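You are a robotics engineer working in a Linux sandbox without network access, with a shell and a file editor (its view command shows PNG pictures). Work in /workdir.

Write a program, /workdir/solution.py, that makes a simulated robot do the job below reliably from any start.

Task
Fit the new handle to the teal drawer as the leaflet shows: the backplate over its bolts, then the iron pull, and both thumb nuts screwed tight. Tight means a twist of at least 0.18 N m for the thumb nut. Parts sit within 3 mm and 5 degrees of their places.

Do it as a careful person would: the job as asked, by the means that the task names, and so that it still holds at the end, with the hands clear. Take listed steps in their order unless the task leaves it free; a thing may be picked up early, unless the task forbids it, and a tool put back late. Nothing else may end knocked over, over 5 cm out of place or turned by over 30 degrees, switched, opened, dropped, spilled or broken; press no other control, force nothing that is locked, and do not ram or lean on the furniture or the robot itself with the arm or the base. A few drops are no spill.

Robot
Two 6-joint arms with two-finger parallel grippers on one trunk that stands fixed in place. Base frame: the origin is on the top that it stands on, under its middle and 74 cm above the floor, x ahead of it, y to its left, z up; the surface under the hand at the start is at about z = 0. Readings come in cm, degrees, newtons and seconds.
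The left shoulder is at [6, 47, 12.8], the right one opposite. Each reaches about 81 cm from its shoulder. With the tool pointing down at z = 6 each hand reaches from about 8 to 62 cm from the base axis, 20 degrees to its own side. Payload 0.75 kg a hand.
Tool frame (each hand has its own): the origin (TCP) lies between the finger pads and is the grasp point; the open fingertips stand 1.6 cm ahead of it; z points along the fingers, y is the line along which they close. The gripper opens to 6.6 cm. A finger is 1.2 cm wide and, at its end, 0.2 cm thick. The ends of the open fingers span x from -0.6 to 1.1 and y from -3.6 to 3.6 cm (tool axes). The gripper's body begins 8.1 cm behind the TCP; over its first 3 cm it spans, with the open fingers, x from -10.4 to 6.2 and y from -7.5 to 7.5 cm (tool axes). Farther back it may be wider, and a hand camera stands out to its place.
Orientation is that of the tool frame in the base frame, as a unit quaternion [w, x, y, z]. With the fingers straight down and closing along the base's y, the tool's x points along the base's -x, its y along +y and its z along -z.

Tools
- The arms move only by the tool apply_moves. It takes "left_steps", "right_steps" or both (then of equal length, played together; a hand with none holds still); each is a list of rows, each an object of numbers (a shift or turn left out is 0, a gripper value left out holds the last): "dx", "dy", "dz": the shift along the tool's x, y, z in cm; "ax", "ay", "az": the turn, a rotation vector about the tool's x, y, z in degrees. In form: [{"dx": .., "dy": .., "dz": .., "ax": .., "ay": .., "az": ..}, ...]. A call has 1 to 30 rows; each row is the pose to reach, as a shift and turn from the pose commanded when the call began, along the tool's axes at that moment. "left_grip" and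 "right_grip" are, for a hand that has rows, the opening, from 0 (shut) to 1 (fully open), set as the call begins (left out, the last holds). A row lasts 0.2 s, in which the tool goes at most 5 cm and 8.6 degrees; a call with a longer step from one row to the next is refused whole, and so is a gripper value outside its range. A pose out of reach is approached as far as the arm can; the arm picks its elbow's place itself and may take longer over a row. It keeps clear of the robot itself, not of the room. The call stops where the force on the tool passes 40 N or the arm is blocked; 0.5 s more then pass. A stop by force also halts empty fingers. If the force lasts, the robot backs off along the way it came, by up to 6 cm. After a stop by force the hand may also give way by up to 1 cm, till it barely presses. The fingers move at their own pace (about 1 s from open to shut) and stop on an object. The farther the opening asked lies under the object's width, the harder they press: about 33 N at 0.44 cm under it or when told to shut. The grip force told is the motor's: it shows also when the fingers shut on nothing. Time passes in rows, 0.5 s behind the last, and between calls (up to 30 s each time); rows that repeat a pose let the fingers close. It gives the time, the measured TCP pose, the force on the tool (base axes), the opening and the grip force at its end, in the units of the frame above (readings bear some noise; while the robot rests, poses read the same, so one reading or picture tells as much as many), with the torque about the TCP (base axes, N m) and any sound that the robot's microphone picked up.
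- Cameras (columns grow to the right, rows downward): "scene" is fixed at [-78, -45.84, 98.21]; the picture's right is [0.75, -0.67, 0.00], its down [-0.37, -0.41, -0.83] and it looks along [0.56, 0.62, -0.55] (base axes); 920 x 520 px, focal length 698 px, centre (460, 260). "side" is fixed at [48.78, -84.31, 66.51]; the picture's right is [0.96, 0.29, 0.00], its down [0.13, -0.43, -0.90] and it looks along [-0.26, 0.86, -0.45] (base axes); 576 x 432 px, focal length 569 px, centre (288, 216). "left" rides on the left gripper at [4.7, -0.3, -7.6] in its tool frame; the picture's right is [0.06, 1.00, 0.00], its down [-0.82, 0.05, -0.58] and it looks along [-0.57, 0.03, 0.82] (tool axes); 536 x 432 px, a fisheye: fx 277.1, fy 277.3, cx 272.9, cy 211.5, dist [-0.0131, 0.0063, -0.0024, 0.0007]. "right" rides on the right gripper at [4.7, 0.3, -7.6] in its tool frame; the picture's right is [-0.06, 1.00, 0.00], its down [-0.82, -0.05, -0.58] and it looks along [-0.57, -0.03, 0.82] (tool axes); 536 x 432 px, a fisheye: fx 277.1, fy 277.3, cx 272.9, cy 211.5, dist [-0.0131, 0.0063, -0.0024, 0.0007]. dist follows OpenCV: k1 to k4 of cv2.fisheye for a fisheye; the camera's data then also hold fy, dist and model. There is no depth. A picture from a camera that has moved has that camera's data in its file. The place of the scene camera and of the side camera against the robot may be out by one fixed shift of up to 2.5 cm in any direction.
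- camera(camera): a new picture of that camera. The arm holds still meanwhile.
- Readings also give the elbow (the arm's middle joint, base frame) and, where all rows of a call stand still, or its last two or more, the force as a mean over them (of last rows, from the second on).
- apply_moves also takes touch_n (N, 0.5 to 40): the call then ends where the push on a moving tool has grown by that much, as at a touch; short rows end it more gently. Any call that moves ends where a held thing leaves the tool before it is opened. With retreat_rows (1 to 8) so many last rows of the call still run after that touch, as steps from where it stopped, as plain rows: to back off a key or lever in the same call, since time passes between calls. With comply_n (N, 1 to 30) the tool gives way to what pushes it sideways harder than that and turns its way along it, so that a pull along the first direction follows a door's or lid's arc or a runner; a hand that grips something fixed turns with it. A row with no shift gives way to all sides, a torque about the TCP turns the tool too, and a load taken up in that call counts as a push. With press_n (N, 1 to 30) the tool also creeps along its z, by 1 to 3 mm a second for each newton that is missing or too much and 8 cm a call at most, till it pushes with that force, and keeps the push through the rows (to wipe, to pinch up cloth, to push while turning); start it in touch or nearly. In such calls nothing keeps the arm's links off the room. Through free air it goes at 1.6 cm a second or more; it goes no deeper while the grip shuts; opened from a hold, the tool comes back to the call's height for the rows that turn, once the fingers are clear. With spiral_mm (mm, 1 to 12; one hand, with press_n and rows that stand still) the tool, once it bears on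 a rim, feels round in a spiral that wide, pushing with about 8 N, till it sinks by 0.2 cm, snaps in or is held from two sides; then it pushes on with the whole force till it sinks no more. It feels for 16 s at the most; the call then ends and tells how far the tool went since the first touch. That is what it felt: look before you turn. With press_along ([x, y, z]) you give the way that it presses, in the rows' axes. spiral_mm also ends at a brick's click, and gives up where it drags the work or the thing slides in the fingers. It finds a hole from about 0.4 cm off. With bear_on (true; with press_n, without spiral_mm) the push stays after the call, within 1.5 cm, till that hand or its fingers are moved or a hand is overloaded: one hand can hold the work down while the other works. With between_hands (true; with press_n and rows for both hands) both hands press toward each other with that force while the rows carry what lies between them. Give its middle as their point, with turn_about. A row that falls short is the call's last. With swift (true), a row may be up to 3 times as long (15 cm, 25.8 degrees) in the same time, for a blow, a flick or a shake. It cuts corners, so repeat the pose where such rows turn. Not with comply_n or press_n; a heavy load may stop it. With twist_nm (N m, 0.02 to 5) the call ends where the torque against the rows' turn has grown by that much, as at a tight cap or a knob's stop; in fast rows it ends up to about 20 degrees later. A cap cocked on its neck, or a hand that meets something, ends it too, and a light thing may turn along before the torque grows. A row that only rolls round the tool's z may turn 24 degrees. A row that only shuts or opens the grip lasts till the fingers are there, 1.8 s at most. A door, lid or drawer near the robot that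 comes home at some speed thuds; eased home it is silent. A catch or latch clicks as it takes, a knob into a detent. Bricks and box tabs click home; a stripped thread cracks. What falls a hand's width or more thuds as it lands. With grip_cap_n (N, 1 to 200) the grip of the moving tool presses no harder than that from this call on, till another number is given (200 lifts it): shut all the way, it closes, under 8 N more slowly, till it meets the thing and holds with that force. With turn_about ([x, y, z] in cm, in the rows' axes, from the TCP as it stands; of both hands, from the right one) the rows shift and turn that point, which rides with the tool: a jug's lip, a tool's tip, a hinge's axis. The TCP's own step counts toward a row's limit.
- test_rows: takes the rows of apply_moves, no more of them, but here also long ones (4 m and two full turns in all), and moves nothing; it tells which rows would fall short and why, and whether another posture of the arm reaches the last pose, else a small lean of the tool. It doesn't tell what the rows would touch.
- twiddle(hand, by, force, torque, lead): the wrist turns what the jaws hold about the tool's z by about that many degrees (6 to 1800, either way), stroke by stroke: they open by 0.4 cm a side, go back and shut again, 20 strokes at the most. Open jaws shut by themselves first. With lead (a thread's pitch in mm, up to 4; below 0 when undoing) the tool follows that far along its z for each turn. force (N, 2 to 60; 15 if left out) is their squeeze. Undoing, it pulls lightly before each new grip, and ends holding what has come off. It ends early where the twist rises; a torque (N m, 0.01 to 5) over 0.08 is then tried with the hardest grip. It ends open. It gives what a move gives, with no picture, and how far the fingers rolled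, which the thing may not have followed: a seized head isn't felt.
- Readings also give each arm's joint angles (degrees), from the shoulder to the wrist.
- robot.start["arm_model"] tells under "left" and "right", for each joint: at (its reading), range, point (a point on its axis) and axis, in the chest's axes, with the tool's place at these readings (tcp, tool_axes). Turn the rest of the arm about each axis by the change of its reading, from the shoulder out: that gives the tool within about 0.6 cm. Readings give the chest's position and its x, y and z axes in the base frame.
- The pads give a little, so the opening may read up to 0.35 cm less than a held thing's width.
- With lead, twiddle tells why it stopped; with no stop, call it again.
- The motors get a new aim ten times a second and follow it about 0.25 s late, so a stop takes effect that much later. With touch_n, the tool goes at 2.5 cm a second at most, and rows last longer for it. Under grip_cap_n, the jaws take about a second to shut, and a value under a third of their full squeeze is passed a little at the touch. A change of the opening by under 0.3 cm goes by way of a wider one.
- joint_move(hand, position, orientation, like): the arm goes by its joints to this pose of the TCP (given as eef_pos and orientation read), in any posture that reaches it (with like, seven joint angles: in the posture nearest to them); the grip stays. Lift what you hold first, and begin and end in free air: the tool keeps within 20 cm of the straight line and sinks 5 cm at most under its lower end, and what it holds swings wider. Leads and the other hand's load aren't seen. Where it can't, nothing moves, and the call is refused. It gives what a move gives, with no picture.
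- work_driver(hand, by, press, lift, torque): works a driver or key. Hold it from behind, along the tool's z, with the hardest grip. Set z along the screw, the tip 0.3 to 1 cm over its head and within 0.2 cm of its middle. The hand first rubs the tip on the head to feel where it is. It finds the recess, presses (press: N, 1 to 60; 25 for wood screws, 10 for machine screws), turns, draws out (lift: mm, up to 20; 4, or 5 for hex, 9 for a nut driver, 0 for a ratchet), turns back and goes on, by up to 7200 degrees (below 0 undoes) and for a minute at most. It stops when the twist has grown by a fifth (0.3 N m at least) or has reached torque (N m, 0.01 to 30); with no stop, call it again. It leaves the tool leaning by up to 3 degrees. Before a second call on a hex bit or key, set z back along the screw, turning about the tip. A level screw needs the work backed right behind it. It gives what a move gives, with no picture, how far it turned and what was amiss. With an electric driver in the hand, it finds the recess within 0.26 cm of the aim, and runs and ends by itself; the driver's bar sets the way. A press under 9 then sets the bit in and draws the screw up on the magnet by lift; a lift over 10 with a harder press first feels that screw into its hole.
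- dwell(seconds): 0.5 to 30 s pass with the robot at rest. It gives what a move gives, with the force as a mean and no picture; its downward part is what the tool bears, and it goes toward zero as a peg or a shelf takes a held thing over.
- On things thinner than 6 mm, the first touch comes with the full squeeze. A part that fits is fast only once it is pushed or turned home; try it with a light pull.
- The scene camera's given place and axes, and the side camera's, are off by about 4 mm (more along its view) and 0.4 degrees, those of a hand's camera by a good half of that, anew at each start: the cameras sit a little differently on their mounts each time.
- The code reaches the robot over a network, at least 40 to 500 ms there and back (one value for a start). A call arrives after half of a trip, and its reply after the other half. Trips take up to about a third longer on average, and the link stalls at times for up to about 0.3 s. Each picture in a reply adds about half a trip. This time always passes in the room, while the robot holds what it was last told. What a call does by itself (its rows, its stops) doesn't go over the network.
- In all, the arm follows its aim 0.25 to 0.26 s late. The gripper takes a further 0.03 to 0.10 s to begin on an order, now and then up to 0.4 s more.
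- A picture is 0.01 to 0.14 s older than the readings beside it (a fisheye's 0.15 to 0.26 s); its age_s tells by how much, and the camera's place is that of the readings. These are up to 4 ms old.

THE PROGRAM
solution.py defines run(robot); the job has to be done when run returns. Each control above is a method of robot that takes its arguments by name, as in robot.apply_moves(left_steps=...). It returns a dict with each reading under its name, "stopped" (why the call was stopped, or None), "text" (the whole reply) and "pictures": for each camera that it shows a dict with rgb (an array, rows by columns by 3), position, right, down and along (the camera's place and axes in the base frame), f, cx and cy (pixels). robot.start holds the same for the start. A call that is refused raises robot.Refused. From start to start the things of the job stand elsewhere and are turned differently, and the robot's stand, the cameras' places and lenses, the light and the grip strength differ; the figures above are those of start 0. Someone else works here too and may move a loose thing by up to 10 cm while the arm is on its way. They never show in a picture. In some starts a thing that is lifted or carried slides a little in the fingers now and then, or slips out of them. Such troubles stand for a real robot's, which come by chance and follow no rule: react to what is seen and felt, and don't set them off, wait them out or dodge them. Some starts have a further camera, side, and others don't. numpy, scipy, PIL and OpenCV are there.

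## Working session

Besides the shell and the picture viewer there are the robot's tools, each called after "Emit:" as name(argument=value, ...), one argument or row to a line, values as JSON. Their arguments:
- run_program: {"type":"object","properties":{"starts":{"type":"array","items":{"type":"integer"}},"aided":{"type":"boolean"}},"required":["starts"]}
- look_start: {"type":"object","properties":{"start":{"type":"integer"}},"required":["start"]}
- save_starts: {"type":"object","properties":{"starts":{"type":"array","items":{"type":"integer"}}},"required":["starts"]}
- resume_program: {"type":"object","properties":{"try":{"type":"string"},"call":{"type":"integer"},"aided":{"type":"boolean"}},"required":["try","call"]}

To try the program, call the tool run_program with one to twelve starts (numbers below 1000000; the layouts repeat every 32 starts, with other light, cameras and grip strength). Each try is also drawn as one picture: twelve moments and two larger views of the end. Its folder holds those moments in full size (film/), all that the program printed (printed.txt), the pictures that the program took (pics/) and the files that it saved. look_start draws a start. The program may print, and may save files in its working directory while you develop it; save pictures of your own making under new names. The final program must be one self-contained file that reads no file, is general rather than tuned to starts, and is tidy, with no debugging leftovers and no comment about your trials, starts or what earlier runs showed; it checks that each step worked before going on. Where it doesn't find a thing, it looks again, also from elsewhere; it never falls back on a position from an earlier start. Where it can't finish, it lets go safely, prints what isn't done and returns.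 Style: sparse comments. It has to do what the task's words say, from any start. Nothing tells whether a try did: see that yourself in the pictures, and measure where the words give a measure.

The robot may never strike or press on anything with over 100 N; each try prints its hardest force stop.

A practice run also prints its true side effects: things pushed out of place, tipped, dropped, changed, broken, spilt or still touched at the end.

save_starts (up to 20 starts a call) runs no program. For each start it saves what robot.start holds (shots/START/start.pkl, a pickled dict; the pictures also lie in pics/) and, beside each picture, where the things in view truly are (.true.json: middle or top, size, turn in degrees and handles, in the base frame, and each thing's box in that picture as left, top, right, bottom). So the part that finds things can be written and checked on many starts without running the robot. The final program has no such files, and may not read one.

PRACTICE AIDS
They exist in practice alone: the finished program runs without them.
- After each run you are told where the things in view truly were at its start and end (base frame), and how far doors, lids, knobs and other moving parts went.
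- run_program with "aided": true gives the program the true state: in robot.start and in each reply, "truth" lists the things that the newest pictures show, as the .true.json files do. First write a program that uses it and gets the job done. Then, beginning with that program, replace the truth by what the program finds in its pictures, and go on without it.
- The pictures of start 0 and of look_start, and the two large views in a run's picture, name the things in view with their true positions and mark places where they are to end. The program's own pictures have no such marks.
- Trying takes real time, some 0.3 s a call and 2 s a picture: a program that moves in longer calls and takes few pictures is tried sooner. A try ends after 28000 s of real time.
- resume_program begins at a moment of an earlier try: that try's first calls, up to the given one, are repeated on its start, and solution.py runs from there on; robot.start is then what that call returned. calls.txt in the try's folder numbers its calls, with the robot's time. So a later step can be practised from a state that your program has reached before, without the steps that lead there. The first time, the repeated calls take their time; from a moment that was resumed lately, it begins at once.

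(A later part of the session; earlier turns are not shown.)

Emit:
run_program(
  starts=[29],
  aided=true,
)

```text
start 29: the program ran to its end; ended at 123 s after 73 calls; force stops 0; side effects: none; picture: runs/017_start29/film.png
truly, at the start (base frame, cm): painted drawer middle [20.6, 15.4, 8.5], turned -2.0 degrees; enamel backplate middle [20.5, 31.5, 1.6], turned -16.0 degrees; iron pull middle [25.1, 47.4, 2.0], turned -46.0 degrees; thumb nut middle [18.4, -2.0, 0.8], turned 96.0 degrees; thumb nut middle [27.4, -3.5, 0.8], turned -174.0 degrees; covered button middle [32.3, -37.3, 2.1], turned 90.0 degrees; covered button middle [26.7, -37.3, 2.1], turned 90.0 degrees; covered button middle [21.1, -37.3, 2.1], turned 90.0 degrees; wooden rest middle [20.5, 31.5, 0.7], turned -106.0 degrees; covered button middle [32.3, -31.7, 2.1], turned 90.0 degrees; covered button middle [26.7, -31.7, 2.1], turned 90.0 degrees; button block middle [29.5, -34.5, 1.1], turned -90.0 degrees; covered button middle [37.9, -31.7, 2.1], turned 90.0 degrees; covered button middle [21.1, -31.7, 2.1], turned 90.0 degrees; padded ottoman lid middle [29.5, -65.0, 2.5], turned -90.0 degrees; leaflet middle [56.9, -65.0, 13.3], turned -90.0 degrees
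truly, at the end (base frame, cm): painted drawer middle [20.6, 15.4, 8.5], turned -2.0 degrees; enamel backplate middle [20.6, 15.3, 15.2], turned -2.0 degrees; iron pull middle [20.6, 15.4, 17.4], turned -2.0 degrees; thumb nut middle [18.4, -2.0, 0.8], turned 96.0 degrees; thumb nut middle [27.4, -3.5, 0.8], turned -174.0 degrees; covered button middle [32.3, -37.3, 2.1], turned 90.0 degrees; covered button middle [26.7, -37.3, 2.1], turned 90.0 degrees; covered button middle [21.1, -37.3, 2.1], turned 90.0 degrees; covered button middle [32.3, -31.7, 2.1], turned 90.0 degrees; covered button middle [26.7, -31.7, 2.1], turned 90.0 degrees; button block middle [29.5, -34.5, 1.1], turned -90.0 degrees; covered button middle [37.9, -31.7, 2.1], turned 90.0 degrees; covered button middle [21.1, -31.7, 2.1], turned 90.0 degrees; padded ottoman lid middle [29.5, -65.0, 2.5], turned -90.0 degrees; wooden rest middle [20.5, 31.5, 0.7], turned -106.0 degrees; leaflet middle [56.9, -65.0, 13.3], turned -90.0 degrees
.0, 0), ([20.6, 15.4, 17.4], -2.0, 0), ([18.4, -2.0, 0.8], 96.0, 0), ([27.4, -3.5, 0.8], -174.0, 0)]
Trying again: no hand gets near enough to look
71 ^^^ [([20.6, 15.3, 15.2], -2.0, 0), ([20.6, 15.4, 17.4], -2.0, 0), ([18.4, -2.0, 0.8], 96.0, 0), ([27.4, -3.5, 0.8], -174.0, 0)]
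Trying again: no hand gets near enough to look
71 ^^^ [([20.6, 15.3, 15.2], -2.0, 0), ([20.6, 15.4, 17.4], -2.0, 0), ([18.4, -2.0, 0.8], 96.0, 0), ([27.4, -3.5, 0.8], -174.0, 0)]
Trying again: no hand gets near enough to look
71 ^^^ [([20.6, 15.3, 15.2], -2.0, 0), ([20.6, 15.4, 17.4], -2.0, 0), ([18.4, -2.0, 0.8], 96.0, 0), ([27.4, -3.5, 0.8], -174.0, 0)]
Trying again: no hand gets near enough to look
71 ^^^ [([20.6, 15.3, 15.2], -2.0, 0), ([20.6, 15.4, 17.4], -2.0, 0), ([18.4, -2.0, 0.8], 96.0, 0), ([27.4, -3.5, 0.8], -174.0, 0)]
Stopped: no hand gets near enough to look.
Not fitted: thumb nut, thumb nut
cpu 7
```

```bash
cd /workdir && cat runs/017*/printed.txt | grep -v "^ *$" | head -130 | cut -c1-170
```

```text
0 drawer hint 0.6 [ 20.8   15.2   14.95   0.     0.   176.  ]
3  drawer 1.0 94 7 0 [ 0.25  0.22  0.24 -1.36  0.88 -0.74]
3  drawer 0.96 93 1 5 [-0.18 -0.3   0.43  2.01 -0.34 -0.39]
6  drawer 0.99 184 12 0 [-0.01  0.06  0.   -0.33 -0.16 -0.02]
6 calibrated left [-0.08  0.19 -0.1   1.53  0.9   0.47  0.04  0.1   0.09 -0.07  0.06  0.  ] [20.43 15.57 14.95 -0.   -0.   -0.86]
12  leaflet 7.94 [56.33  7.67 -0.   -0.    0.    4.  ]
12  leaflet 10.65 [56.33  7.67 -0.   -0.    0.    4.  ]
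12   cand backplate 0.53 0.84 [ 20.    31.91   0.01  -0.03  -0.01 164.53]
12   cand backplate 0.46 0.53 [19.68 29.85  0.   -0.    0.   -0.4 ]
12   cand backplate 0.51 0.82 [ 20.    31.3    1.4    0.02   0.01 166.29]
12   cand backplate 0.47 0.67 [ 20.9   33.5    1.4   -0.     0.01 149.59]
12   cand pull 0.61 0.71 [ 24.81  47.42  -0.    -0.     0.   132.5 ]
12   cand pull 0.56 0.53 [30.95  0.8   0.   -0.01  0.   89.53]
12   cand thumb nut 0.7 0.54 [18.27 -2.08  0.    0.   -0.    0.  ]
12   cand thumb nut 0.67 0.35 [27.23 -2.33 -0.01 -0.    0.    0.  ]
12 plan backplate 0.05 left [ -0.25   0.     1.6    0.    -0.   180.  ] 6.6
15  part backplate 0.96 [-0.61  0.17  1.15  0.04 -0.5   0.44]
18  part backplate 0.97 [ 0.05 -0.01  0.11  0.01  0.15  0.07]
21  part backplate 0.98 [ 0.07 -0.01  0.11 -0.    0.21  0.  ]
24 grasped 3.91 [  -0.37    0.     -1.72   -0.5     0.45 -179.81]
25 site 0 [ 20.43  15.57  14.95  -0.     0.   179.14]
28  held 0.98 0.08 [  -0.44    0.     -1.68   -0.56   -0.48 -179.85]
28  drawer 0.99 87 0 0 [ 0.13 -0.01  0.04 -0.02 -0.   -0.11]
31  held 0.98 0.1 [  -0.44    0.     -1.68   -0.58    0.38 -179.84]
31  drawer 0.97 91 0 0 [ 0.01 -0.    0.02 -0.08  0.01 -0.07]
31   holes [-0.   -0.09  2.88 -0.   -0.07  2.84] -0.87 [([20.6, 15.3, 18.0], -2.0, 1)]
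38  held 0.98 0.03 [  -0.47    0.     -1.66   -0.48    0.49 -179.84]
38  drawer 0.95 100 2 0 [-0.04 -0.01  0.03  0.   -0.05  0.09]
38   holes [ 0.01  0.02  1.05  0.01 -0.01  1.03] -0.73 [([20.6, 15.4, 16.2], -2.0, 0)]
43  drawer 0.99 124 5 0 [-0.03  0.02  0.01 -0.03 -0.09 -0.03]
43  part backplate 0.97 [ 0.03  0.05  0.01 -0.01 -0.07  0.11]
43   seat? [ 0.01 -0.06  0.    0.01 -0.09  0.03] 0.11
43   seat? [ 0.01 -0.06  0.    0.01 -0.09  0.03] 0.11
The backplate is fitted.
43 plan pull 0.06 left [ -0.25   0.     3.63   0.    -0.   180.  ] 3.6
46  part pull 0.89 [ 0.13 -0.11  0.03  0.16  0.12  2.49]
49  part pull 0.87 [ 0.05 -0.04  0.06  0.06  0.23  0.01]
52  part pull 0.83 [ 0.1  -0.01  0.02 -0.12 -0.01 -0.21]
53 grasped 1.37 [ -0.33   0.02  -3.57  -0.35  -0.67 180.  ]
54 site 0 [ 20.48  15.62  15.35  -0.     0.   179.08]
58  held 0.86 0.99 [ -0.32   0.02  -3.23  -0.05  -0.3  179.88]
58  drawer 0.97 74 4 0 [ 0.01 -0.03 -0.01 -0.02 -0.02  0.04]
61  held 0.88 0.85 [ -0.33   0.02  -3.18   0.37  -0.39 179.91]
61  drawer 0.99 75 3 0 [ 0.    0.01  0.    0.   -0.06  0.12]
61   holes [ 0.13 -0.    2.79  0.13  0.04  2.69] -0.73 [([20.8, 15.4, 19.6], -2.0, 0)]
66  held 0.89 0.88 [ -0.35   0.01  -3.17   0.59  -0.32 179.83]
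66  drawer 1.0 74 3 0 [ 0.03  0.01  0.01 -0.02 -0.03 -0.02]
66   holes [-0.06 -0.06  1.27 -0.06 -0.02  1.19] -0.94 [([20.6, 15.4, 18.1], -2.0, 0)]
71  drawer 1.0 84 4 0 [-0.03 -0.   -0.01 -0.06 -0.04 -0.1 ]
71  part pull 0.97 [ 0.04 -0.05  0.08 -0.07  0.23  0.05]
71   seat? [-0.    0.06  0.12 -0.    0.02  0.06] 0.24
71   seat? [-0.    0.06  0.12 -0.    0.02  0.06] 0.24
The pull is fitted.
Trying again: no hand gets near enough to look
71 ^^^ [([20.6, 15.3, 15.2], -2.0, 0), ([20.6, 15.4, 17.4], -2.0, 0), ([18.4, -2.0, 0.8], 96.0, 0), ([27.4, -3.5, 0.8], -174.0, 0)]
Trying again: no hand gets near enough to look
71 ^^^ [([20.6, 15.3, 15.2], -2.0, 0), ([20.6, 15.4, 17.4], -2.0, 0), ([18.4, -2.0, 0.8], 96.0, 0), ([27.4, -3.5, 0.8], -174.0, 0)]
Trying again: no hand gets near enough to look
71 ^^^ [([20.6, 15.3, 15.2], -2.0, 0), ([20.6, 15.4, 17.4], -2.0, 0), ([18.4, -2.0, 0.8], 96.0, 0), ([27.4, -3.5, 0.8], -174.0, 0)]
Trying again: no hand gets near enough to look
71 ^^^ [([20.6, 15.3, 15.2], -2.0, 0), ([20.6, 15.4, 17.4], -2.0, 0), ([18.4, -2.0, 0.8], 96.0, 0), ([27.4, -3.5, 0.8], -174.0, 0)]
Trying again: no hand gets near enough to look
71 ^^^ [([20.6, 15.3, 15.2], -2.0, 0), ([20.6, 15.4, 17.4], -2.0, 0), ([18.4, -2.0, 0.8], 96.0, 0), ([27.4, -3.5, 0.8], -174.0, 0)]
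Trying again: no hand gets near enough to look
71 ^^^ [([20.6, 15.3, 15.2], -2.0, 0), ([20.6, 15.4, 17.4], -2.0, 0), ([18.4, -2.0, 0.8], 96.0, 0), ([27.4, -3.5, 0.8], -174.0, 0)]
Trying again: no hand gets near enough to look
71 ^^^ [([20.6, 15.3, 15.2], -2.0, 0), ([20.6, 15.4, 17.4], -2.0, 0), ([18.4, -2.0, 0.8], 96.0, 0), ([27.4, -3.5, 0.8], -174.0, 0)]
Trying again: no hand gets near enough to look
71 ^^^ [([20.6, 15.3, 15.2], -2.0, 0), ([20.6, 15.4, 17.4], -2.0, 0), ([18.4, -2.0, 0.8], 96.0, 0), ([27.4, -3.5, 0.8], -174.0, 0)]
Trying again: no hand gets near enough to look
71 ^^^ [([20.6, 15.3, 15.2], -2.0, 0), ([20.6, 15.4, 17.4], -2.0, 0), ([18.4, -2.0, 0.8], 96.0, 0), ([27.4, -3.5, 0.8], -174.0, 0)]
Trying again: no hand gets near enough to look
71 ^^^ [([20.6, 15.3, 15.2], -2.0, 0), ([20.6, 15.4, 17.4], -2.0, 0), ([18.4, -2.0, 0.8], 96.0, 0), ([27.4, -3.5, 0.8], -174.0, 0)]
Trying again: no hand gets near enough to look
71 ^^^ [([20.6, 15.3, 15.2], -2.0, 0), ([20.6, 15.4, 17.4], -2.0, 0), ([18.4, -2.0, 0.8], 96.0, 0), ([27.4, -3.5, 0.8], -174.0, 0)]
Trying again: no hand gets near enough to look
71 ^^^ [([20.6, 15.3, 15.2], -2.0, 0), ([20.6, 15.4, 17.4], -2.0, 0), ([18.4, -2.0, 0.8], 96.0, 0), ([27.4, -3.5, 0.8], -174.0, 0)]
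Stopped: no hand gets near enough to look.
Not fitted: thumb nut, thumb nut
cpu 7
```

```bash
cd /workdir && cat dev.sh build.sh && wc -l src/*.py && cat src/a_vision.py
```

```text
#!/bin/bash
cd /workdir; ./build.sh src/a_vision.py src/b_kin.py src/c_room.py src/d_eyes.py src/e_job.py src/z_dev.py
#!/bin/bash
cd /workdir; cat "$@" | grep -v '#DEV' > solution.py; python3 -c "import ast;ast.parse(open('solution.py').read())"
  360 src/a_vision.py
  232 src/b_kin.py
  307 src/c_room.py
  169 src/d_eyes.py
  390 src/e_job.py
   32 src/z_dev.py
 1490 total
import itertools
from dataclasses import dataclass
from typing import Callable

import cv2
import numpy as np
from scipy import ndimage as ndi
from scipy.spatial.transform import Rotation

inv, norm = np.linalg.inv, np.linalg.norm

# Lengths are in cm and angles in degrees. Poses are 4 x 4 matrices.
TOP = 14.95
SPAN = 8.0
BOLT = 1.95
TIP = 1.56
OPEN = 6.6


# ---------------------------------------------------------------- geometry

def pose(p=(0, 0, 0), r=(0, 0, 0)):
    T = np.eye(4)
    T[:3, :3] = cv2.Rodrigues(np.radians(np.asarray(r, float)))[0]
    T[:3, 3] = p
    return T


def turn(x=0.0, y=0.0, z=0.0):
    return pose(r=(x, y, z))


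def twist(v):
    return pose(v[:3], v[3:6])


def untwist(T):
    return np.r_[T[:3, 3], Rotation.from_matrix(T[:3, :3]).as_rotvec(degrees=True)]


def apply(T, P):
    return np.asarray(P, float) @ T[:3, :3].T + T[:3, 3]


def apply_each(T, P):
    return P @ np.swapaxes(T[..., :3, :3], -1, -2) + T[..., None, :3, 3]


def up(z):
    return pose((0, 0, z))


def adjoint(T):
    A = np.zeros((6, 6))
    A[:3, :3] = A[3:, 3:] = T[:3, :3]
    A[:3, 3:] = np.radians(np.cross(T[:3, 3], T[:3, :3].T).T)
    return A


def unit(v):
    return v / (norm(v, axis=-1, keepdims=True) + 1e-12)


def yaw_of(T):
    return np.degrees(np.arctan2(T[1, 0], T[0, 0]))


def tilt_of(T):
    return np.degrees(np.arccos(np.clip(T[2, 2], -1, 1)))


def wrap(a):
    return (a + 180) % 360 - 180


def spread(*sigma):
    return np.diag(np.square(np.repeat(np.asarray(sigma, float), 6 // len(sigma))))


# ------------------------------------------------------------------ shapes

def prism(corners, low, high):
    return np.array([(x, y, z) for x, y in corners for z in (low, high)], float)


def lathe(profile, T=np.eye(4), n=24):
    a = np.linspace(0, 2 * np.pi, n, endpoint=False)
    return apply(T, np.vstack([np.c_[r * np.cos(a), r * np.sin(a), 0 * a + z] for r, z in profile]))


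def mirrored(corners):
    return [(x, s * y) for x, y in corners for s in (1, -1)]


class Shape:
    """A union of convex pieces, with round through holes (x, radius, low, high)."""

    def __init__(self, pieces, holes=(), sharp_above=-99):
        self.pieces, self.holes, self.sharp_above = pieces, holes, sharp_above

    def hulls(self, eye):
        for V in self.pieces:
            D = unit(V - eye)
            w = unit(unit(D.max(0) + D.min(0)) + unit(np.clip(eye, V.min(0), V.max(0)) - eye))
            u = unit(np.cross(w, np.eye(3)[np.argmin(abs(w))]))
            flat = np.c_[D @ u, D @ np.cross(w, u)] / np.maximum(D @ w, 0.02)[:, None]
            yield V[cv2.convexHull(flat.astype(np.float32), returnPoints=False)[:, 0]]

    @staticmethod
    def walk(hull, eye, step):
        ahead = np.roll(hull, -1, 0)
        length = norm(unit(ahead - eye) - unit(hull - eye), axis=1)
        ends = np.cumsum(length)
        n = max(12, int(ends[-1] / step))
        at = (np.arange(n) + 0.5) * ends[-1] / n
        k = np.searchsorted(ends, at)
        t = 1 - (ends[k] - at) / length[k]
        a, b = (1 - t) / norm(hull[k] - eye, axis=1), t / norm(ahead[k] - eye, axis=1)
        return hull[k] + (b / (a + b))[:, None] * (ahead - hull)[k], unit(ahead - hull)[k]

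    def outline(self, eye, step):
        """Points of the silhouette seen from eye, and their outward directions."""
        hulls = list(self.hulls(eye))
        walls = [unit(np.cross(H - eye, np.roll(H, -1, 0) - eye)) for H in hulls]
        points, outward = [], []

        def covers(P, slack):
            return np.array([(unit(P - eye) @ W.T).min(1) > slack for W in walls])

        for i, H in enumerate(hulls):
            P, along = self.walk(H, eye, step)
            free = ~np.delete(covers(P, -0.004), i, 0).any(0) & (P[:, 2] > self.sharp_above)
            points.append(P[free])
            outward.append(unit(np.cross(along, P - eye))[free])
        for x, r, low, high in self.holes:
            rim = lathe([(1, 0)], n=20)
            near, far = (high, low) if eye[2] > low else (low, high)
            for z, other in ((near, far), (far, near)):
                P = rim * r + [x, 0, z]
                Q = P + (P - eye) * (other - z) / (z - eye[2])
                free = (np.hypot(Q[:, 0] - x, Q[:, 1]) < r) & (covers(P, 0).sum(0) < 2)
                points.append(P[free])
                outward.append(-rim[free])
        return np.vstack(points), np.vstack(outward)


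def both_ends(pieces):
    return [V * [s, 1, 1] for V in pieces for s in (1, -1)]


BAR = 3.27
FRONT = Shape([np.vstack([prism(mirrored([(16 - i, 5.6 - i), (i - 16, 5.6 - i)]), -1.6, z)
                          for i, z in ((0, -0.17), (0.05, -0.05), (0.17, 0))])], sharp_above=-0.5)
CHIPS = np.array([(-2.41, -3.07, 0), (-0.64, 3.07, 0), (15.16, -0.58, 0), (-13.88, 0.73, 0), (6.2, 1.19, 0),
                  (11.28, -4.28, 0), (1.04, -5.11, 0), (-9.76, -0.7, 0), (-11.38, 4.71, 0), (-15.29, -3.3, 0),
                  (1.29, 2.81, 0), (-15.11, 1.03, 0), (3.98, 0.83, 0), (13.86, 2.25, 0), (0.84, -2.15, 0),
                  (-5.62, 2.9, 0), (-8.41, 3.16, 0), (-10.49, 2.06, 0)])
BOLTS = Shape(both_ends([lathe([(0.3, 0), (0.3, BOLT - 0.08), (0.22, BOLT)], pose((SPAN, 0, 0)), 12)]))
PLATE = Shape([prism(mirrored([(10.8, 0.7), (9.4, 2), (-9.4, 2), (-10.8, 0.7)]), 0, 0.4)],
              [(s * SPAN, 0.35, 0, 0.4) for s in (1, -1)])
PULL = Shape([lathe([(0.42, -3.3), (0.7, -2.8), (0.7, 2.8), (0.42, 3.3)], pose((0, 0, BAR), (0, 90, 0)))]
             + both_ends([prism(mirrored([(9.2, 0.5), (8, 1.2), (4.1, 0.8), (3.6, 0.4)]), 0, 0.4),
                          np.vstack([lathe([(0.42, 0)], pose(p), 12) for p in ((4.25, 0, 0.4), (3.95, 0, 2.5))]),
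                          np.vstack([lathe([(0.42, 0)], pose(p, (0, a, 0)), 12) for p, a in
                                     (((3.95, 0, 2.5), 0), ((3.7, 0, 3.05), -45), ((3.2, 0, BAR), -90))])]),
             [(s * SPAN, 0.35, 0, 0.4) for s in (1, -1)])
NUT = Shape([lathe([(1.3, 0), (1.3, 1.1), (0.9, 1.38), (0.3, 1.58)], n=36)])


def fingers(width):
    blade = [(0.84, 0.02, TIP), (-0.155, 0.02, TIP), (0.84, 0.2, TIP), (2.0, 2.0, -3.6), (-2.13, 0.52, -4.6)]
    root = prism([(2.8, 1.2), (2.8, 6), (-2.4, 0.6), (-2.4, 6)], -7, -4.2)
    pieces = [(np.array(V) + [0, width / 2, 0]) * [1, s, 1] for V in (blade, root) for s in (1, -1)]
    return Shape(pieces, sharp_above=-1.8)


# ---------------------------------------------------------------- pictures

def sample(image, uv):
    if not len(uv):
        return np.zeros(uv.shape[:-1])
    flat = np.asarray(uv, np.float32).reshape(len(uv), -1, 2)
    return cv2.remap(image, flat[..., 0], flat[..., 1], cv2.INTER_LINEAR).reshape(uv.shape[:-1] + image.shape[2:])


class View:
    def __init__(self, picture):
        self.rgb = np.asarray(picture["rgb"], np.float32)
        self.r, self.g, self.b = cv2.split(self.rgb)
        self.f = np.array([picture["f"], picture.get("fy", picture["f"])])
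        self.c = np.array([picture["cx"], picture["cy"]])
        self.k = picture["dist"] if picture.get("model") == "fisheye" else None
        u, _, vt = np.linalg.svd(np.c_[picture["right"], picture["down"], picture["along"]])
        self.T = pose(picture["position"])
        self.T[:3, :3] = u @ vt
        self.clear = np.zeros(self.r.shape, np.float32)
        self.clear[1:-1, 1:-1] = 1
        if self.k is not None:
            y, x = np.indices(self.r.shape)
            self.clear *= np.hypot(x - self.c[0], y - self.c[1]) < 1.04 * self.f[0]

    def bend(self, t):
        return t * (1 + sum(k * t ** (2 * i + 2) for i, k in enumerate(self.k)))

    def pixels(self, P):
        if self.k is None:
            return P[..., :2] / np.maximum(P[..., 2:], 1e-3) * self.f + self.c
        r = np.hypot(P[..., 0], P[..., 1]) + 1e-9
        return P[..., :2] * (self.bend(np.minimum(np.arctan2(r, P[..., 2]), 1.7)) / r)[..., None] * self.f + self.c

    def rays(self, uv):
        m = (np.asarray(uv, float) - self.c) / self.f
        r = norm(m, axis=-1, keepdims=True) + 1e-9
        t = np.arctan(r) if self.k is None else r
        for _ in range(0 if self.k is None else 4):
            t = t - self.bend(t) + r
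        return np.concatenate([m * np.sin(t) / r, np.cos(t)], -1)

    def cover(self, shape, C, margin=0):
        """Mask of the pixels that a shape at pose C in the camera's frame takes up."""
        mask = np.zeros(self.r.shape, np.uint8)
        eye = inv(C)[:3, 3]
        for H in shape.hulls(eye):
            uv = self.pixels(apply(C, shape.walk(H, eye, 2 / self.f[0])[0]))
            cv2.fillPoly(mask, [np.round(uv * 8).astype(np.int32)], 1, shift=3)
        if margin:
            mask = cv2.dilate(mask, cv2.getStructuringElement(cv2.MORPH_ELLIPSE, (2 * margin + 1,) * 2))
        return mask.astype(np.float32)


class Fit:
    """Pose C of a shape in the camera's frame, from the edges where a channel of `image` falls off outward.

    The prior and the resulting covariance are over a twist in the shape's own frame.
    """

    def __init__(self, view, shape, image, C, prior, reaches, clear=None, marks=None, least=3.0, step=4.0,
                 begin=None):
        self.view = view
        clear = view.clear if clear is None else clear
        weight = np.zeros((7, 7))
        weight[:6, :6], weight[6, 6] = inv(prior), 1 / 0.5 ** 2
        x = np.zeros(7) if begin is None else np.r_[untwist(inv(C) @ begin), 0]
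        for reach in reaches:
            self.C = C @ twist(x)
            P, normal, found, strong = self.edges(shape, image, clear, reach, least, step)
            self.seen = len(P)
            P, normal, found = P[strong], normal[strong], found[strong]
            edge = np.ones(len(P))
            if marks and reach <= 6:
                M, uv = marks(self.C)
                P, found = np.vstack([P, M, M]), np.vstack([found, uv, uv])
                normal = np.vstack([normal, np.repeat(np.eye(2), len(M), 0)])
                edge = np.r_[edge, np.zeros(2 * len(M))]
            noise = np.where(edge > 0, max(1.2, reach / 2), 0.4)

            def misfit(x):
                return ((view.pixels(apply(C @ twist(x), P)) - found) * normal).sum(1) + x[6] * edge

            for width in (1, 0.6, 0.4, 0.3, 0.25):
                r = misfit(x)
                J = np.array([(misfit(x + d) - r) / 1e-3 for d in np.eye(7) * 1e-3]).T
                w = 1 / (1 + (r / max(0.8, width * reach)) ** 2) ** 2 / noise ** 2
                self.info = J.T @ (w[:, None] * J)
                x = x - np.linalg.solve(self.info + weight, J.T @ (w * r) + weight @ x)
        r = misfit(x)
        self.C, self.shift, self.swell = C @ twist(x), x[:6], x[6]
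        self.cov = inv(self.info + weight)[:6, :6]
        self.good = int((abs(r[edge > 0]) < 1.2).sum())
        self.marks = int((abs(r[edge == 0]) < 1.0).sum()) // 2
        self.share = self.good / max(self.seen, 1)

    def edges(self, shape, image, clear, reach, least, step):
        view = self.view
        P, out = shape.outline(inv(self.C)[:3, 3], step / view.f[0])
        uv = view.pixels(apply(self.C, P))
        along = np.cross(out, unit(P - inv(self.C)[:3, 3]))
        on_rim = (out[:, 2] == 0)[:, None]
        along = np.where(on_rim, np.cross(out, [0, 0, 1]), along)
        normal = unit(view.pixels(apply(self.C, P + 0.01 * along)) - uv)[:, ::-1] * [1, -1]
        normal *= np.sign(((view.pixels(apply(self.C, P + 0.01 * out)) - uv) * normal).sum(1))[:, None]
        s = np.arange(-reach - 3, reach + 3.1, 0.5)
        line = uv[:, None] + s[None, :, None] * normal[:, None]
        slope = -2 * ndi.gaussian_filter1d(sample(image, line), 1.6, axis=1, order=1, mode="nearest")
        slope = np.atleast_3d(slope).max(2)
        usable = ndi.minimum_filter1d(sample(clear, line), 7, axis=1) > 0.99
        peak = slope >= ndi.maximum_filter1d(slope, 3, axis=1)
        score = slope * usable * peak * (abs(s) <= reach) * (1 - 0.4 * (s / reach) ** 2)
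        k = np.clip(score.argmax(1), 1, len(s) - 2)
        a, b, c = (slope[np.arange(len(k)), k + d] for d in (-1, 0, 1))
        at = s[k] + 0.25 * (a - c) / np.minimum(a - 2 * b + c, -1e-6)
        strong = score.max(1) > least
        keep = usable[:, len(s) // 2]
        return P[keep], normal[keep], (uv + at[:, None] * normal)[keep], strong[keep]


def chips(view, C, clear):
    """Middles of the paint chips on the drawer's front, in its frame, and their areas."""
    cell = 0.05
    x, y = np.meshgrid(np.arange(-16, 16, cell), np.arange(-5.6, 5.6, cell))
    grid = np.stack([x, y, 0 * x], -1)
    uv = view.pixels(apply(C, grid))
    teal = cv2.GaussianBlur(sample((view.g + view.b) / 2 - 0.7 * view.r, uv), (0, 0), 1.2)
    paint = cv2.blur(cv2.morphologyEx(teal, cv2.MORPH_CLOSE, np.ones((25, 25))), (9, 9))
    bare = 1 - teal / np.maximum(paint, 10)
    hidden = ndi.maximum_filter(sample(clear, uv) < 0.99, 5, mode="constant", cval=1)
    labels, _ = ndi.label(bare > 0.22)
    found = []
    for i, box in enumerate(ndi.find_objects(labels)):
        blob = labels[box] == i + 1
        peak = bare[box][blob].max()
        if peak > 0.36 and blob.sum() < 600 and not hidden[box][blob].any():
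            w = np.clip(bare[box] - 0.2, 0, None) * blob
            found.append([*np.tensordot(w, grid[box], 2) / w.sum(), bare[box][blob].sum() * cell ** 2])
    return np.array(found).reshape(-1, 4)


def match(view, image, shape, rest, middle, radius, yaws, floor, cell=0.25, ring=0.8, count=1, clear=None):
    """Likeliest places of a shape that rests on a level, as (score, pose)."""
    clear = view.clear if clear is None else clear
    pieces = [apply(rest, V) for V in shape.pieces]
    half = int((max(norm(V[:, :2], axis=1).max() for V in pieces) + ring) / cell) + 1
    n = int(radius / cell)
    x, y = np.meshgrid(*[m + np.arange(-n - half, n + half + 1) * cell for m in middle[:2]])
    heights = np.array([V[:, 2].max() - 0.4 for V in pieces])
    upper = heights > heights.min() + 1.5
    layers = []
    for chosen in (upper, ~upper):
        if chosen.any():
            uv = view.pixels(apply(inv(view.T), np.stack([x, y, 0 * x + heights[chosen].mean() + 0.2], -1)))
            seen, value = sample(clear, uv), sample(image, uv)
            layers.append(([V for V, c in zip(pieces, chosen) if c], seen, seen * value, seen * value ** 2))
    disc = cv2.getStructuringElement(cv2.MORPH_ELLIPSE, (2 * int(ring / cell) + 1,) * 2)
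    best, best_yaw = np.full((2 * n + 1,) * 2, -1.0), np.zeros((2 * n + 1,) * 2)
    for yaw in yaws:
        sums, area = 0, 0
        for group, seen, value, square in layers:
            inside = np.zeros((2 * half + 1,) * 2, np.uint8)
            for V in group:
                corners = np.round((apply(turn(z=yaw), V)[:, :2] / cell + half) * 8).astype(np.int32)
                cv2.fillConvexPoly(inside, cv2.convexHull(corners), 1, shift=3)
            whole, inside = cv2.dilate(inside, disc).astype(np.float32), inside.astype(np.float32)
            area += inside.sum()
            sums = sums + np.array([cv2.matchTemplate(a, b, cv2.TM_CCORR) for a, b in (
                (seen, inside), (seen, whole), (value, inside), (value, whole), (square, whole))], float)
        n_in, n_all, s_in, s_all, s_sq = sums
        n_all = np.maximum(n_all, 1)
        part, mean = np.clip(n_in / n_all, 0.02, 0.98), s_all / n_all
        variance = np.maximum(s_sq / n_all - mean ** 2, 0) + floor ** 2
        score = (s_in - n_in * mean) / n_all / np.sqrt(part * (1 - part) * variance)
        score *= np.clip(n_in / area / 0.6, 0, 1) ** 0.5
        best_yaw[score > best] = yaw
        best = np.maximum(best, score)
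    found = []
    for _ in range(count):
        i, j = np.unravel_index(best.argmax(), best.shape)
        place = (x[i + half, j + half], y[i + half, j + half], 0)
        found.append((best[i, j], pose(place, (0, 0, best_yaw[i, j])) @ rest))
        cv2.circle(best, (int(j), int(i)), int(2.4 / cell), -1, -1)
    return found
```

```bash
cd /workdir && cat src/b_kin.py
```

```text
from a_vision import *  #DEV


# -------------------------------------------------------------- kinematics

def grasp_pose(p, heading, pitch=0.0, roll=0.0):
    """Tool pose with the fingers down; heading is where its camera faces, pitch leans the fingers that way."""
    return pose(p, (0, 0, heading)) @ turn(x=roll) @ turn(y=180 - pitch)


class Linkage:
    """Joints: swing, shoulder, elbow, forearm roll, wrist bend, tool roll."""

    def __init__(self, start, side):
        model = start["arm_model"][side]
        real = [0, 1, 3, 4, 5, 6]
        points, axes = np.array(model["point"])[real], np.array(model["axis"])[real]
        self.shoulder = points[1] + start["chest position"]
        self.upper, self.fore = norm(points[2] - points[1]), norm(points[4] - points[2])
        self.hand = norm(model["tcp"] - points[4])
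        T = pose(np.add(model["tcp"], start["chest position"]))
        T[:3, :3] = np.array(model["tool_axes"]).T
        q = self.angles(T)
        self.sign = np.sign((self.frames(q)[2] * axes).sum(1))
        self.zero = q - self.sign * np.array(model["at"])[real]
        limits = np.sort(self.zero[:, None] + self.sign[:, None] * np.array(model["range"])[real], axis=1)
        self.low = np.maximum(limits[:, 0] + 5, [-150, -90, 22, -80, 20, -145])
        self.high = np.minimum(limits[:, 1] - 5, [150, 100, 148, 80, 125, 145])

    def angles(self, T):
        x, y, z = np.moveaxis(T[..., :3, 3] - self.hand * T[..., :3, 2] - self.shoulder, -1, 0)
        a, b = self.upper, self.fore
        bend = np.arccos(np.clip((x * x + y * y + z * z - a * a - b * b) / (2 * a * b), -1, 1))
        lift = np.arctan2(z, np.hypot(x, y)) + np.arctan2(b * np.sin(bend), a + b * np.cos(bend))
        q = np.degrees(np.stack([np.arctan2(y, x), np.pi / 2 - lift, bend] + [0 * x] * 3, -1))
        M = np.swapaxes(self.tool(q)[..., :3, :3], -1, -2) @ T[..., :3, :3]
        wrist = [np.arctan2(M[..., 1, 2], M[..., 0, 2]), np.arccos(np.clip(M[..., 2, 2], -1, 1)),
                 np.arctan2(M[..., 2, 1], -M[..., 2, 0])]
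        q[..., 3:] = np.degrees(np.stack(wrist, -1))
        return q

    def frames(self, q):
        """Tool pose, and a point on each joint's axis with that axis; q may hold many postures."""
        q = np.radians(q)
        T, points, axes = np.tile(pose(self.shoulder), q.shape[:-1] + (1, 1)), [], []
        for j, length in enumerate((0, self.upper, self.fore, 0, self.hand, 0)):
            a, b, axis = (0, 1, 2) if j in (0, 3, 5) else (2, 0, 1)
            points.append(T[..., :3, 3].copy())
            axes.append(T[..., :3, axis].copy())
            c, s = np.cos(q[..., j, None]), np.sin(q[..., j, None])
            T[..., a], T[..., b] = c * T[..., a] + s * T[..., b], c * T[..., b] - s * T[..., a]
            T[..., 3] += length * T[..., 2]
        return T, np.array(points), np.array(axes)

    def tool(self, q):
        return self.frames(q)[0]

    def jacobian(self, q):
        """Twist in the tool's frame for each degree of each joint."""
        T, points, axes = self.frames(q)
        return np.vstack([T[:3, :3].T @ np.radians(np.cross(axes, T[:3, 3] - points)).T, T[:3, :3].T @ axes.T])

    def allows(self, q):
        return ((q >= self.low) & (q <= self.high)).all(-1)


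# -------------------------------------------------------------------- arms

PLAY = np.array([0.18, 0.62, 0.32, 0.2, 0.18, 0.22])
SAG = np.array([0, -1.1, -0.45, 0, 0, 0])


class Trouble(Exception):
    """A step went wrong and may be tried again."""


class Arm:
    """One arm. Poses are true ones: the readings corrected by `error` (six joint offsets, camera mount).

    `lag` is how far the commanded joints lie beyond the read ones; `hold` is the load's pose in the tool.
    """

    def __init__(self, robot, side, error):
        self.robot, self.side, self.error = robot, side, error
        self.links = Linkage(robot.start, side)
        self.sign = np.sign(self.links.shoulder[1])
        self.lag = SAG.copy()
        self.load, self.hold, self.taken = None, None, None
        self.calibrated, self.finger_fits = False, 0
        self.read(robot.start)
        self.lens = View(robot.start["pictures"][side])
        self.rated_mount = inv(self.links.tool(self.q)) @ self.lens.T

    def read(self, reply):
        links, (w, *xyz) = self.links, reply[self.side + "_orientation"]
        T = pose(reply[self.side + "_eef_pos"], Rotation.from_quat([*xyz, w]).as_rotvec(degrees=True))
        joints = links.zero + links.sign * np.delete(reply[self.side + "_joint angles"], 2)
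        weight = np.array([5, 5, 5, 0.5, 0.5, 0.5])
        J = links.jacobian(joints) * weight[:, None]
        self.q = joints + np.linalg.solve(J.T @ J + np.eye(6), J.T @ (weight * untwist(inv(links.tool(joints)) @ T)))
        self.width = reply[self.side + "_gripper_width"]
        self.torque = -T[:3, 2] @ reply[self.side + "_torque"]

    def call(self, tool, aim, **arguments):
        reply = getattr(self.robot, tool)(**arguments)
        self.read(reply)
        self.lag = SAG.copy() if reply["stopped"] else aim - self.q
        if self.load and abs(self.width - self.load.kind.width) > 0.6:
            part, self.load = self.load, None
            part.pose, part.last = None, (self.tool @ self.hold)[:3, 3]
            raise Trouble(f"the {part.kind.name} is not in the fingers")
        if reply["stopped"] and "twist_nm" not in arguments:
            raise Trouble(reply["stopped"])
        return not reply["stopped"]

    @property
    def tool(self):
        return self.links.tool(self.q + self.error[:6])

    @property
    def mount(self):
        return self.rated_mount @ twist(self.error[6:])

    @property
    def camera(self):
        return self.tool @ self.mount

    def angles(self, T):
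        return self.links.angles(T) - self.error[:6]

    def send(self, aims, width=None, **options):
        rows = [untwist(T) for T in inv(self.links.tool(self.q + self.lag)) @ self.links.tool(np.array(aims))]
        options[self.side + "_steps"] = [dict(zip(("dx", "dy", "dz", "ax", "ay", "az"), r.tolist())) for r in rows]
        if width is not None:
            options[self.side + "_grip"] = float(np.clip(width / OPEN, 0, 1))
        return self.call("apply_moves", aims[-1], **options)

    def follow(self, postures, pace, rest=0, **options):
        """Go through the postures, commanding each joint ahead by its sag and by the play of its friction."""
        postures = np.vstack([self.q, postures])
        lead = SAG + PLAY * np.tanh(np.diff(postures, axis=0) / 0.1)
        aims, last = [], self.q + self.lag
        for q in postures + np.vstack([lead[0], lead]):
            T = self.links.tool(np.linspace(last, q, 9))
            steps = np.array([untwist(inv(a) @ b) for a, b in zip(T, T[1:])])
            n = int(8 * max(norm(steps[:, :3], axis=1).max() / pace, norm(steps[:, 3:], axis=1).max() / 7.5)) + 1
            aims += list(np.linspace(last, q, n + 1)[1:])
            last = q
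        aims += [last] * rest
        for some in np.array_split(np.array(aims), (len(aims) + 21) // 22):
            self.send(some, **options)

    def slide(self, T, pace=1.0, **options):
        begin = self.tool
        way = untwist(inv(begin) @ T)
        line = np.array([begin @ twist(way * t) for t in np.linspace(0, 1, int(norm(way[:3]) / 1.5) + 2)[1:]])
        self.follow(np.clip(self.angles(line), self.links.low - 4, self.links.high + 4), pace, **options)

    def trim_lag(self, was):
        """After a move in free air the lag is known, which keeps its reckoning from drifting."""
        moved = abs(self.q - was) > 0.1 + 0.3 * PLAY
        self.lag += 0.5 * moved * (SAG + PLAY * np.sign(self.q - was) - self.lag)

    def settle(self, T, within, frame=np.eye(4), tries=8):
        """Creep to T till the miss, as a twist of `frame` in the tool, is within bounds; few joints move at a time."""
        within = np.asarray(within, float)
        for left in range(tries, -1, -1):
            miss = untwist(inv(self.tool @ frame) @ T @ frame) / within
            if abs(miss).max() < 1 or not left or abs(self.lag - SAG).max() > 2.2:
                return abs(miss).max()
            J = adjoint(inv(frame)) @ self.links.jacobian(self.q) / within[:, None]
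            choices = []
            for bits in range(1, 64):
                A = J * (bits >> np.arange(6) & 1)
                step = np.linalg.solve(A.T @ A + 0.05 * np.eye(6), A.T @ miss)
                choices.append((norm(miss - A @ step) ** 2 + norm(0.05 * A) ** 2 + 0.05 * step @ step, step))
            step = min(choices, key=lambda c: c[0])[1]
            slack, was = self.lag - SAG, self.q
            push = np.sign(step) * np.maximum(0.85 * PLAY, slack * np.sign(step))
            self.send([was + 0.9 * step + SAG + np.where(step != 0, push, np.clip(slack, -0.7 * PLAY, 0.7 * PLAY))])

    def grip(self, width, force=35):
        self.send([self.q + self.lag] * 3, width, grip_cap_n=force)

    def look(self):
        self.call("dwell", self.q + self.lag, seconds=0.5)
        view = View(self.robot.camera(camera=self.side)["pictures"][self.side])
        view.T = self.camera
        view.clear = self.unhidden(self.width)
        return view

    def unhidden(self, width):
        return self.lens.clear * (1 - self.lens.cover(fingers(width), inv(self.mount), 4 if self.finger_fits else 12))


class Belief:
    """Kalman filter over both arms' errors and the drawer's pose."""

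    SLOTS = {"left": slice(0, 12), "right": slice(12, 24)}

    def __init__(self):
        self.x = np.zeros(30)
        self.P = np.diag(np.square([1.0, 0.5, 0.6, 2.8, 1.6, 3.0, 0.22, 0.22, 0.22, 0.2, 0.15, 0.1] * 2 + [1] * 6))
        self.base = None

    @property
    def drawer(self):
        return self.base @ twist(self.x[24:])

    def place_drawer(self, T):
        self.base, self.x[24:], self.P[24:], self.P[:, 24:] = T, 0, 0, 0
        self.P[24:, 24:] = spread(4, 4, 0.02, 0.03, 0.03, 8)

    def loosen_drawer(self):
        self.P[24:, 24:] += spread(0.2, 0.2, 0, 0, 0, 0.7)

    def expect(self, arm, drawer):
        """Pose of the drawer, or else of the tool, in the arm's camera, with its Jacobian and covariance."""
        H, first = np.zeros((6, 30)), self.SLOTS[arm.side].start
        C = inv(arm.camera) @ self.drawer if drawer else inv(arm.mount)
        to_thing = adjoint(inv(arm.mount @ C))
        H[:, first + 6:first + 12] = -adjoint(inv(C))
        if drawer:
            H[:, first:first + 6] = -to_thing @ arm.links.jacobian(arm.q + arm.error[:6])
            H[:, 24:] = np.eye(6)
        return C, H, H @ self.P @ H.T + to_thing @ spread(0.05, 0.2) @ to_thing.T * (1 if drawer else 0.15)

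    def absorb(self, H, S, fit):
        gain = self.P @ H.T @ inv(S)
        self.x += gain @ fit.shift
        self.P -= gain @ (S - fit.cov) @ gain.T
        self.P = (self.P + self.P.T) / 2
```

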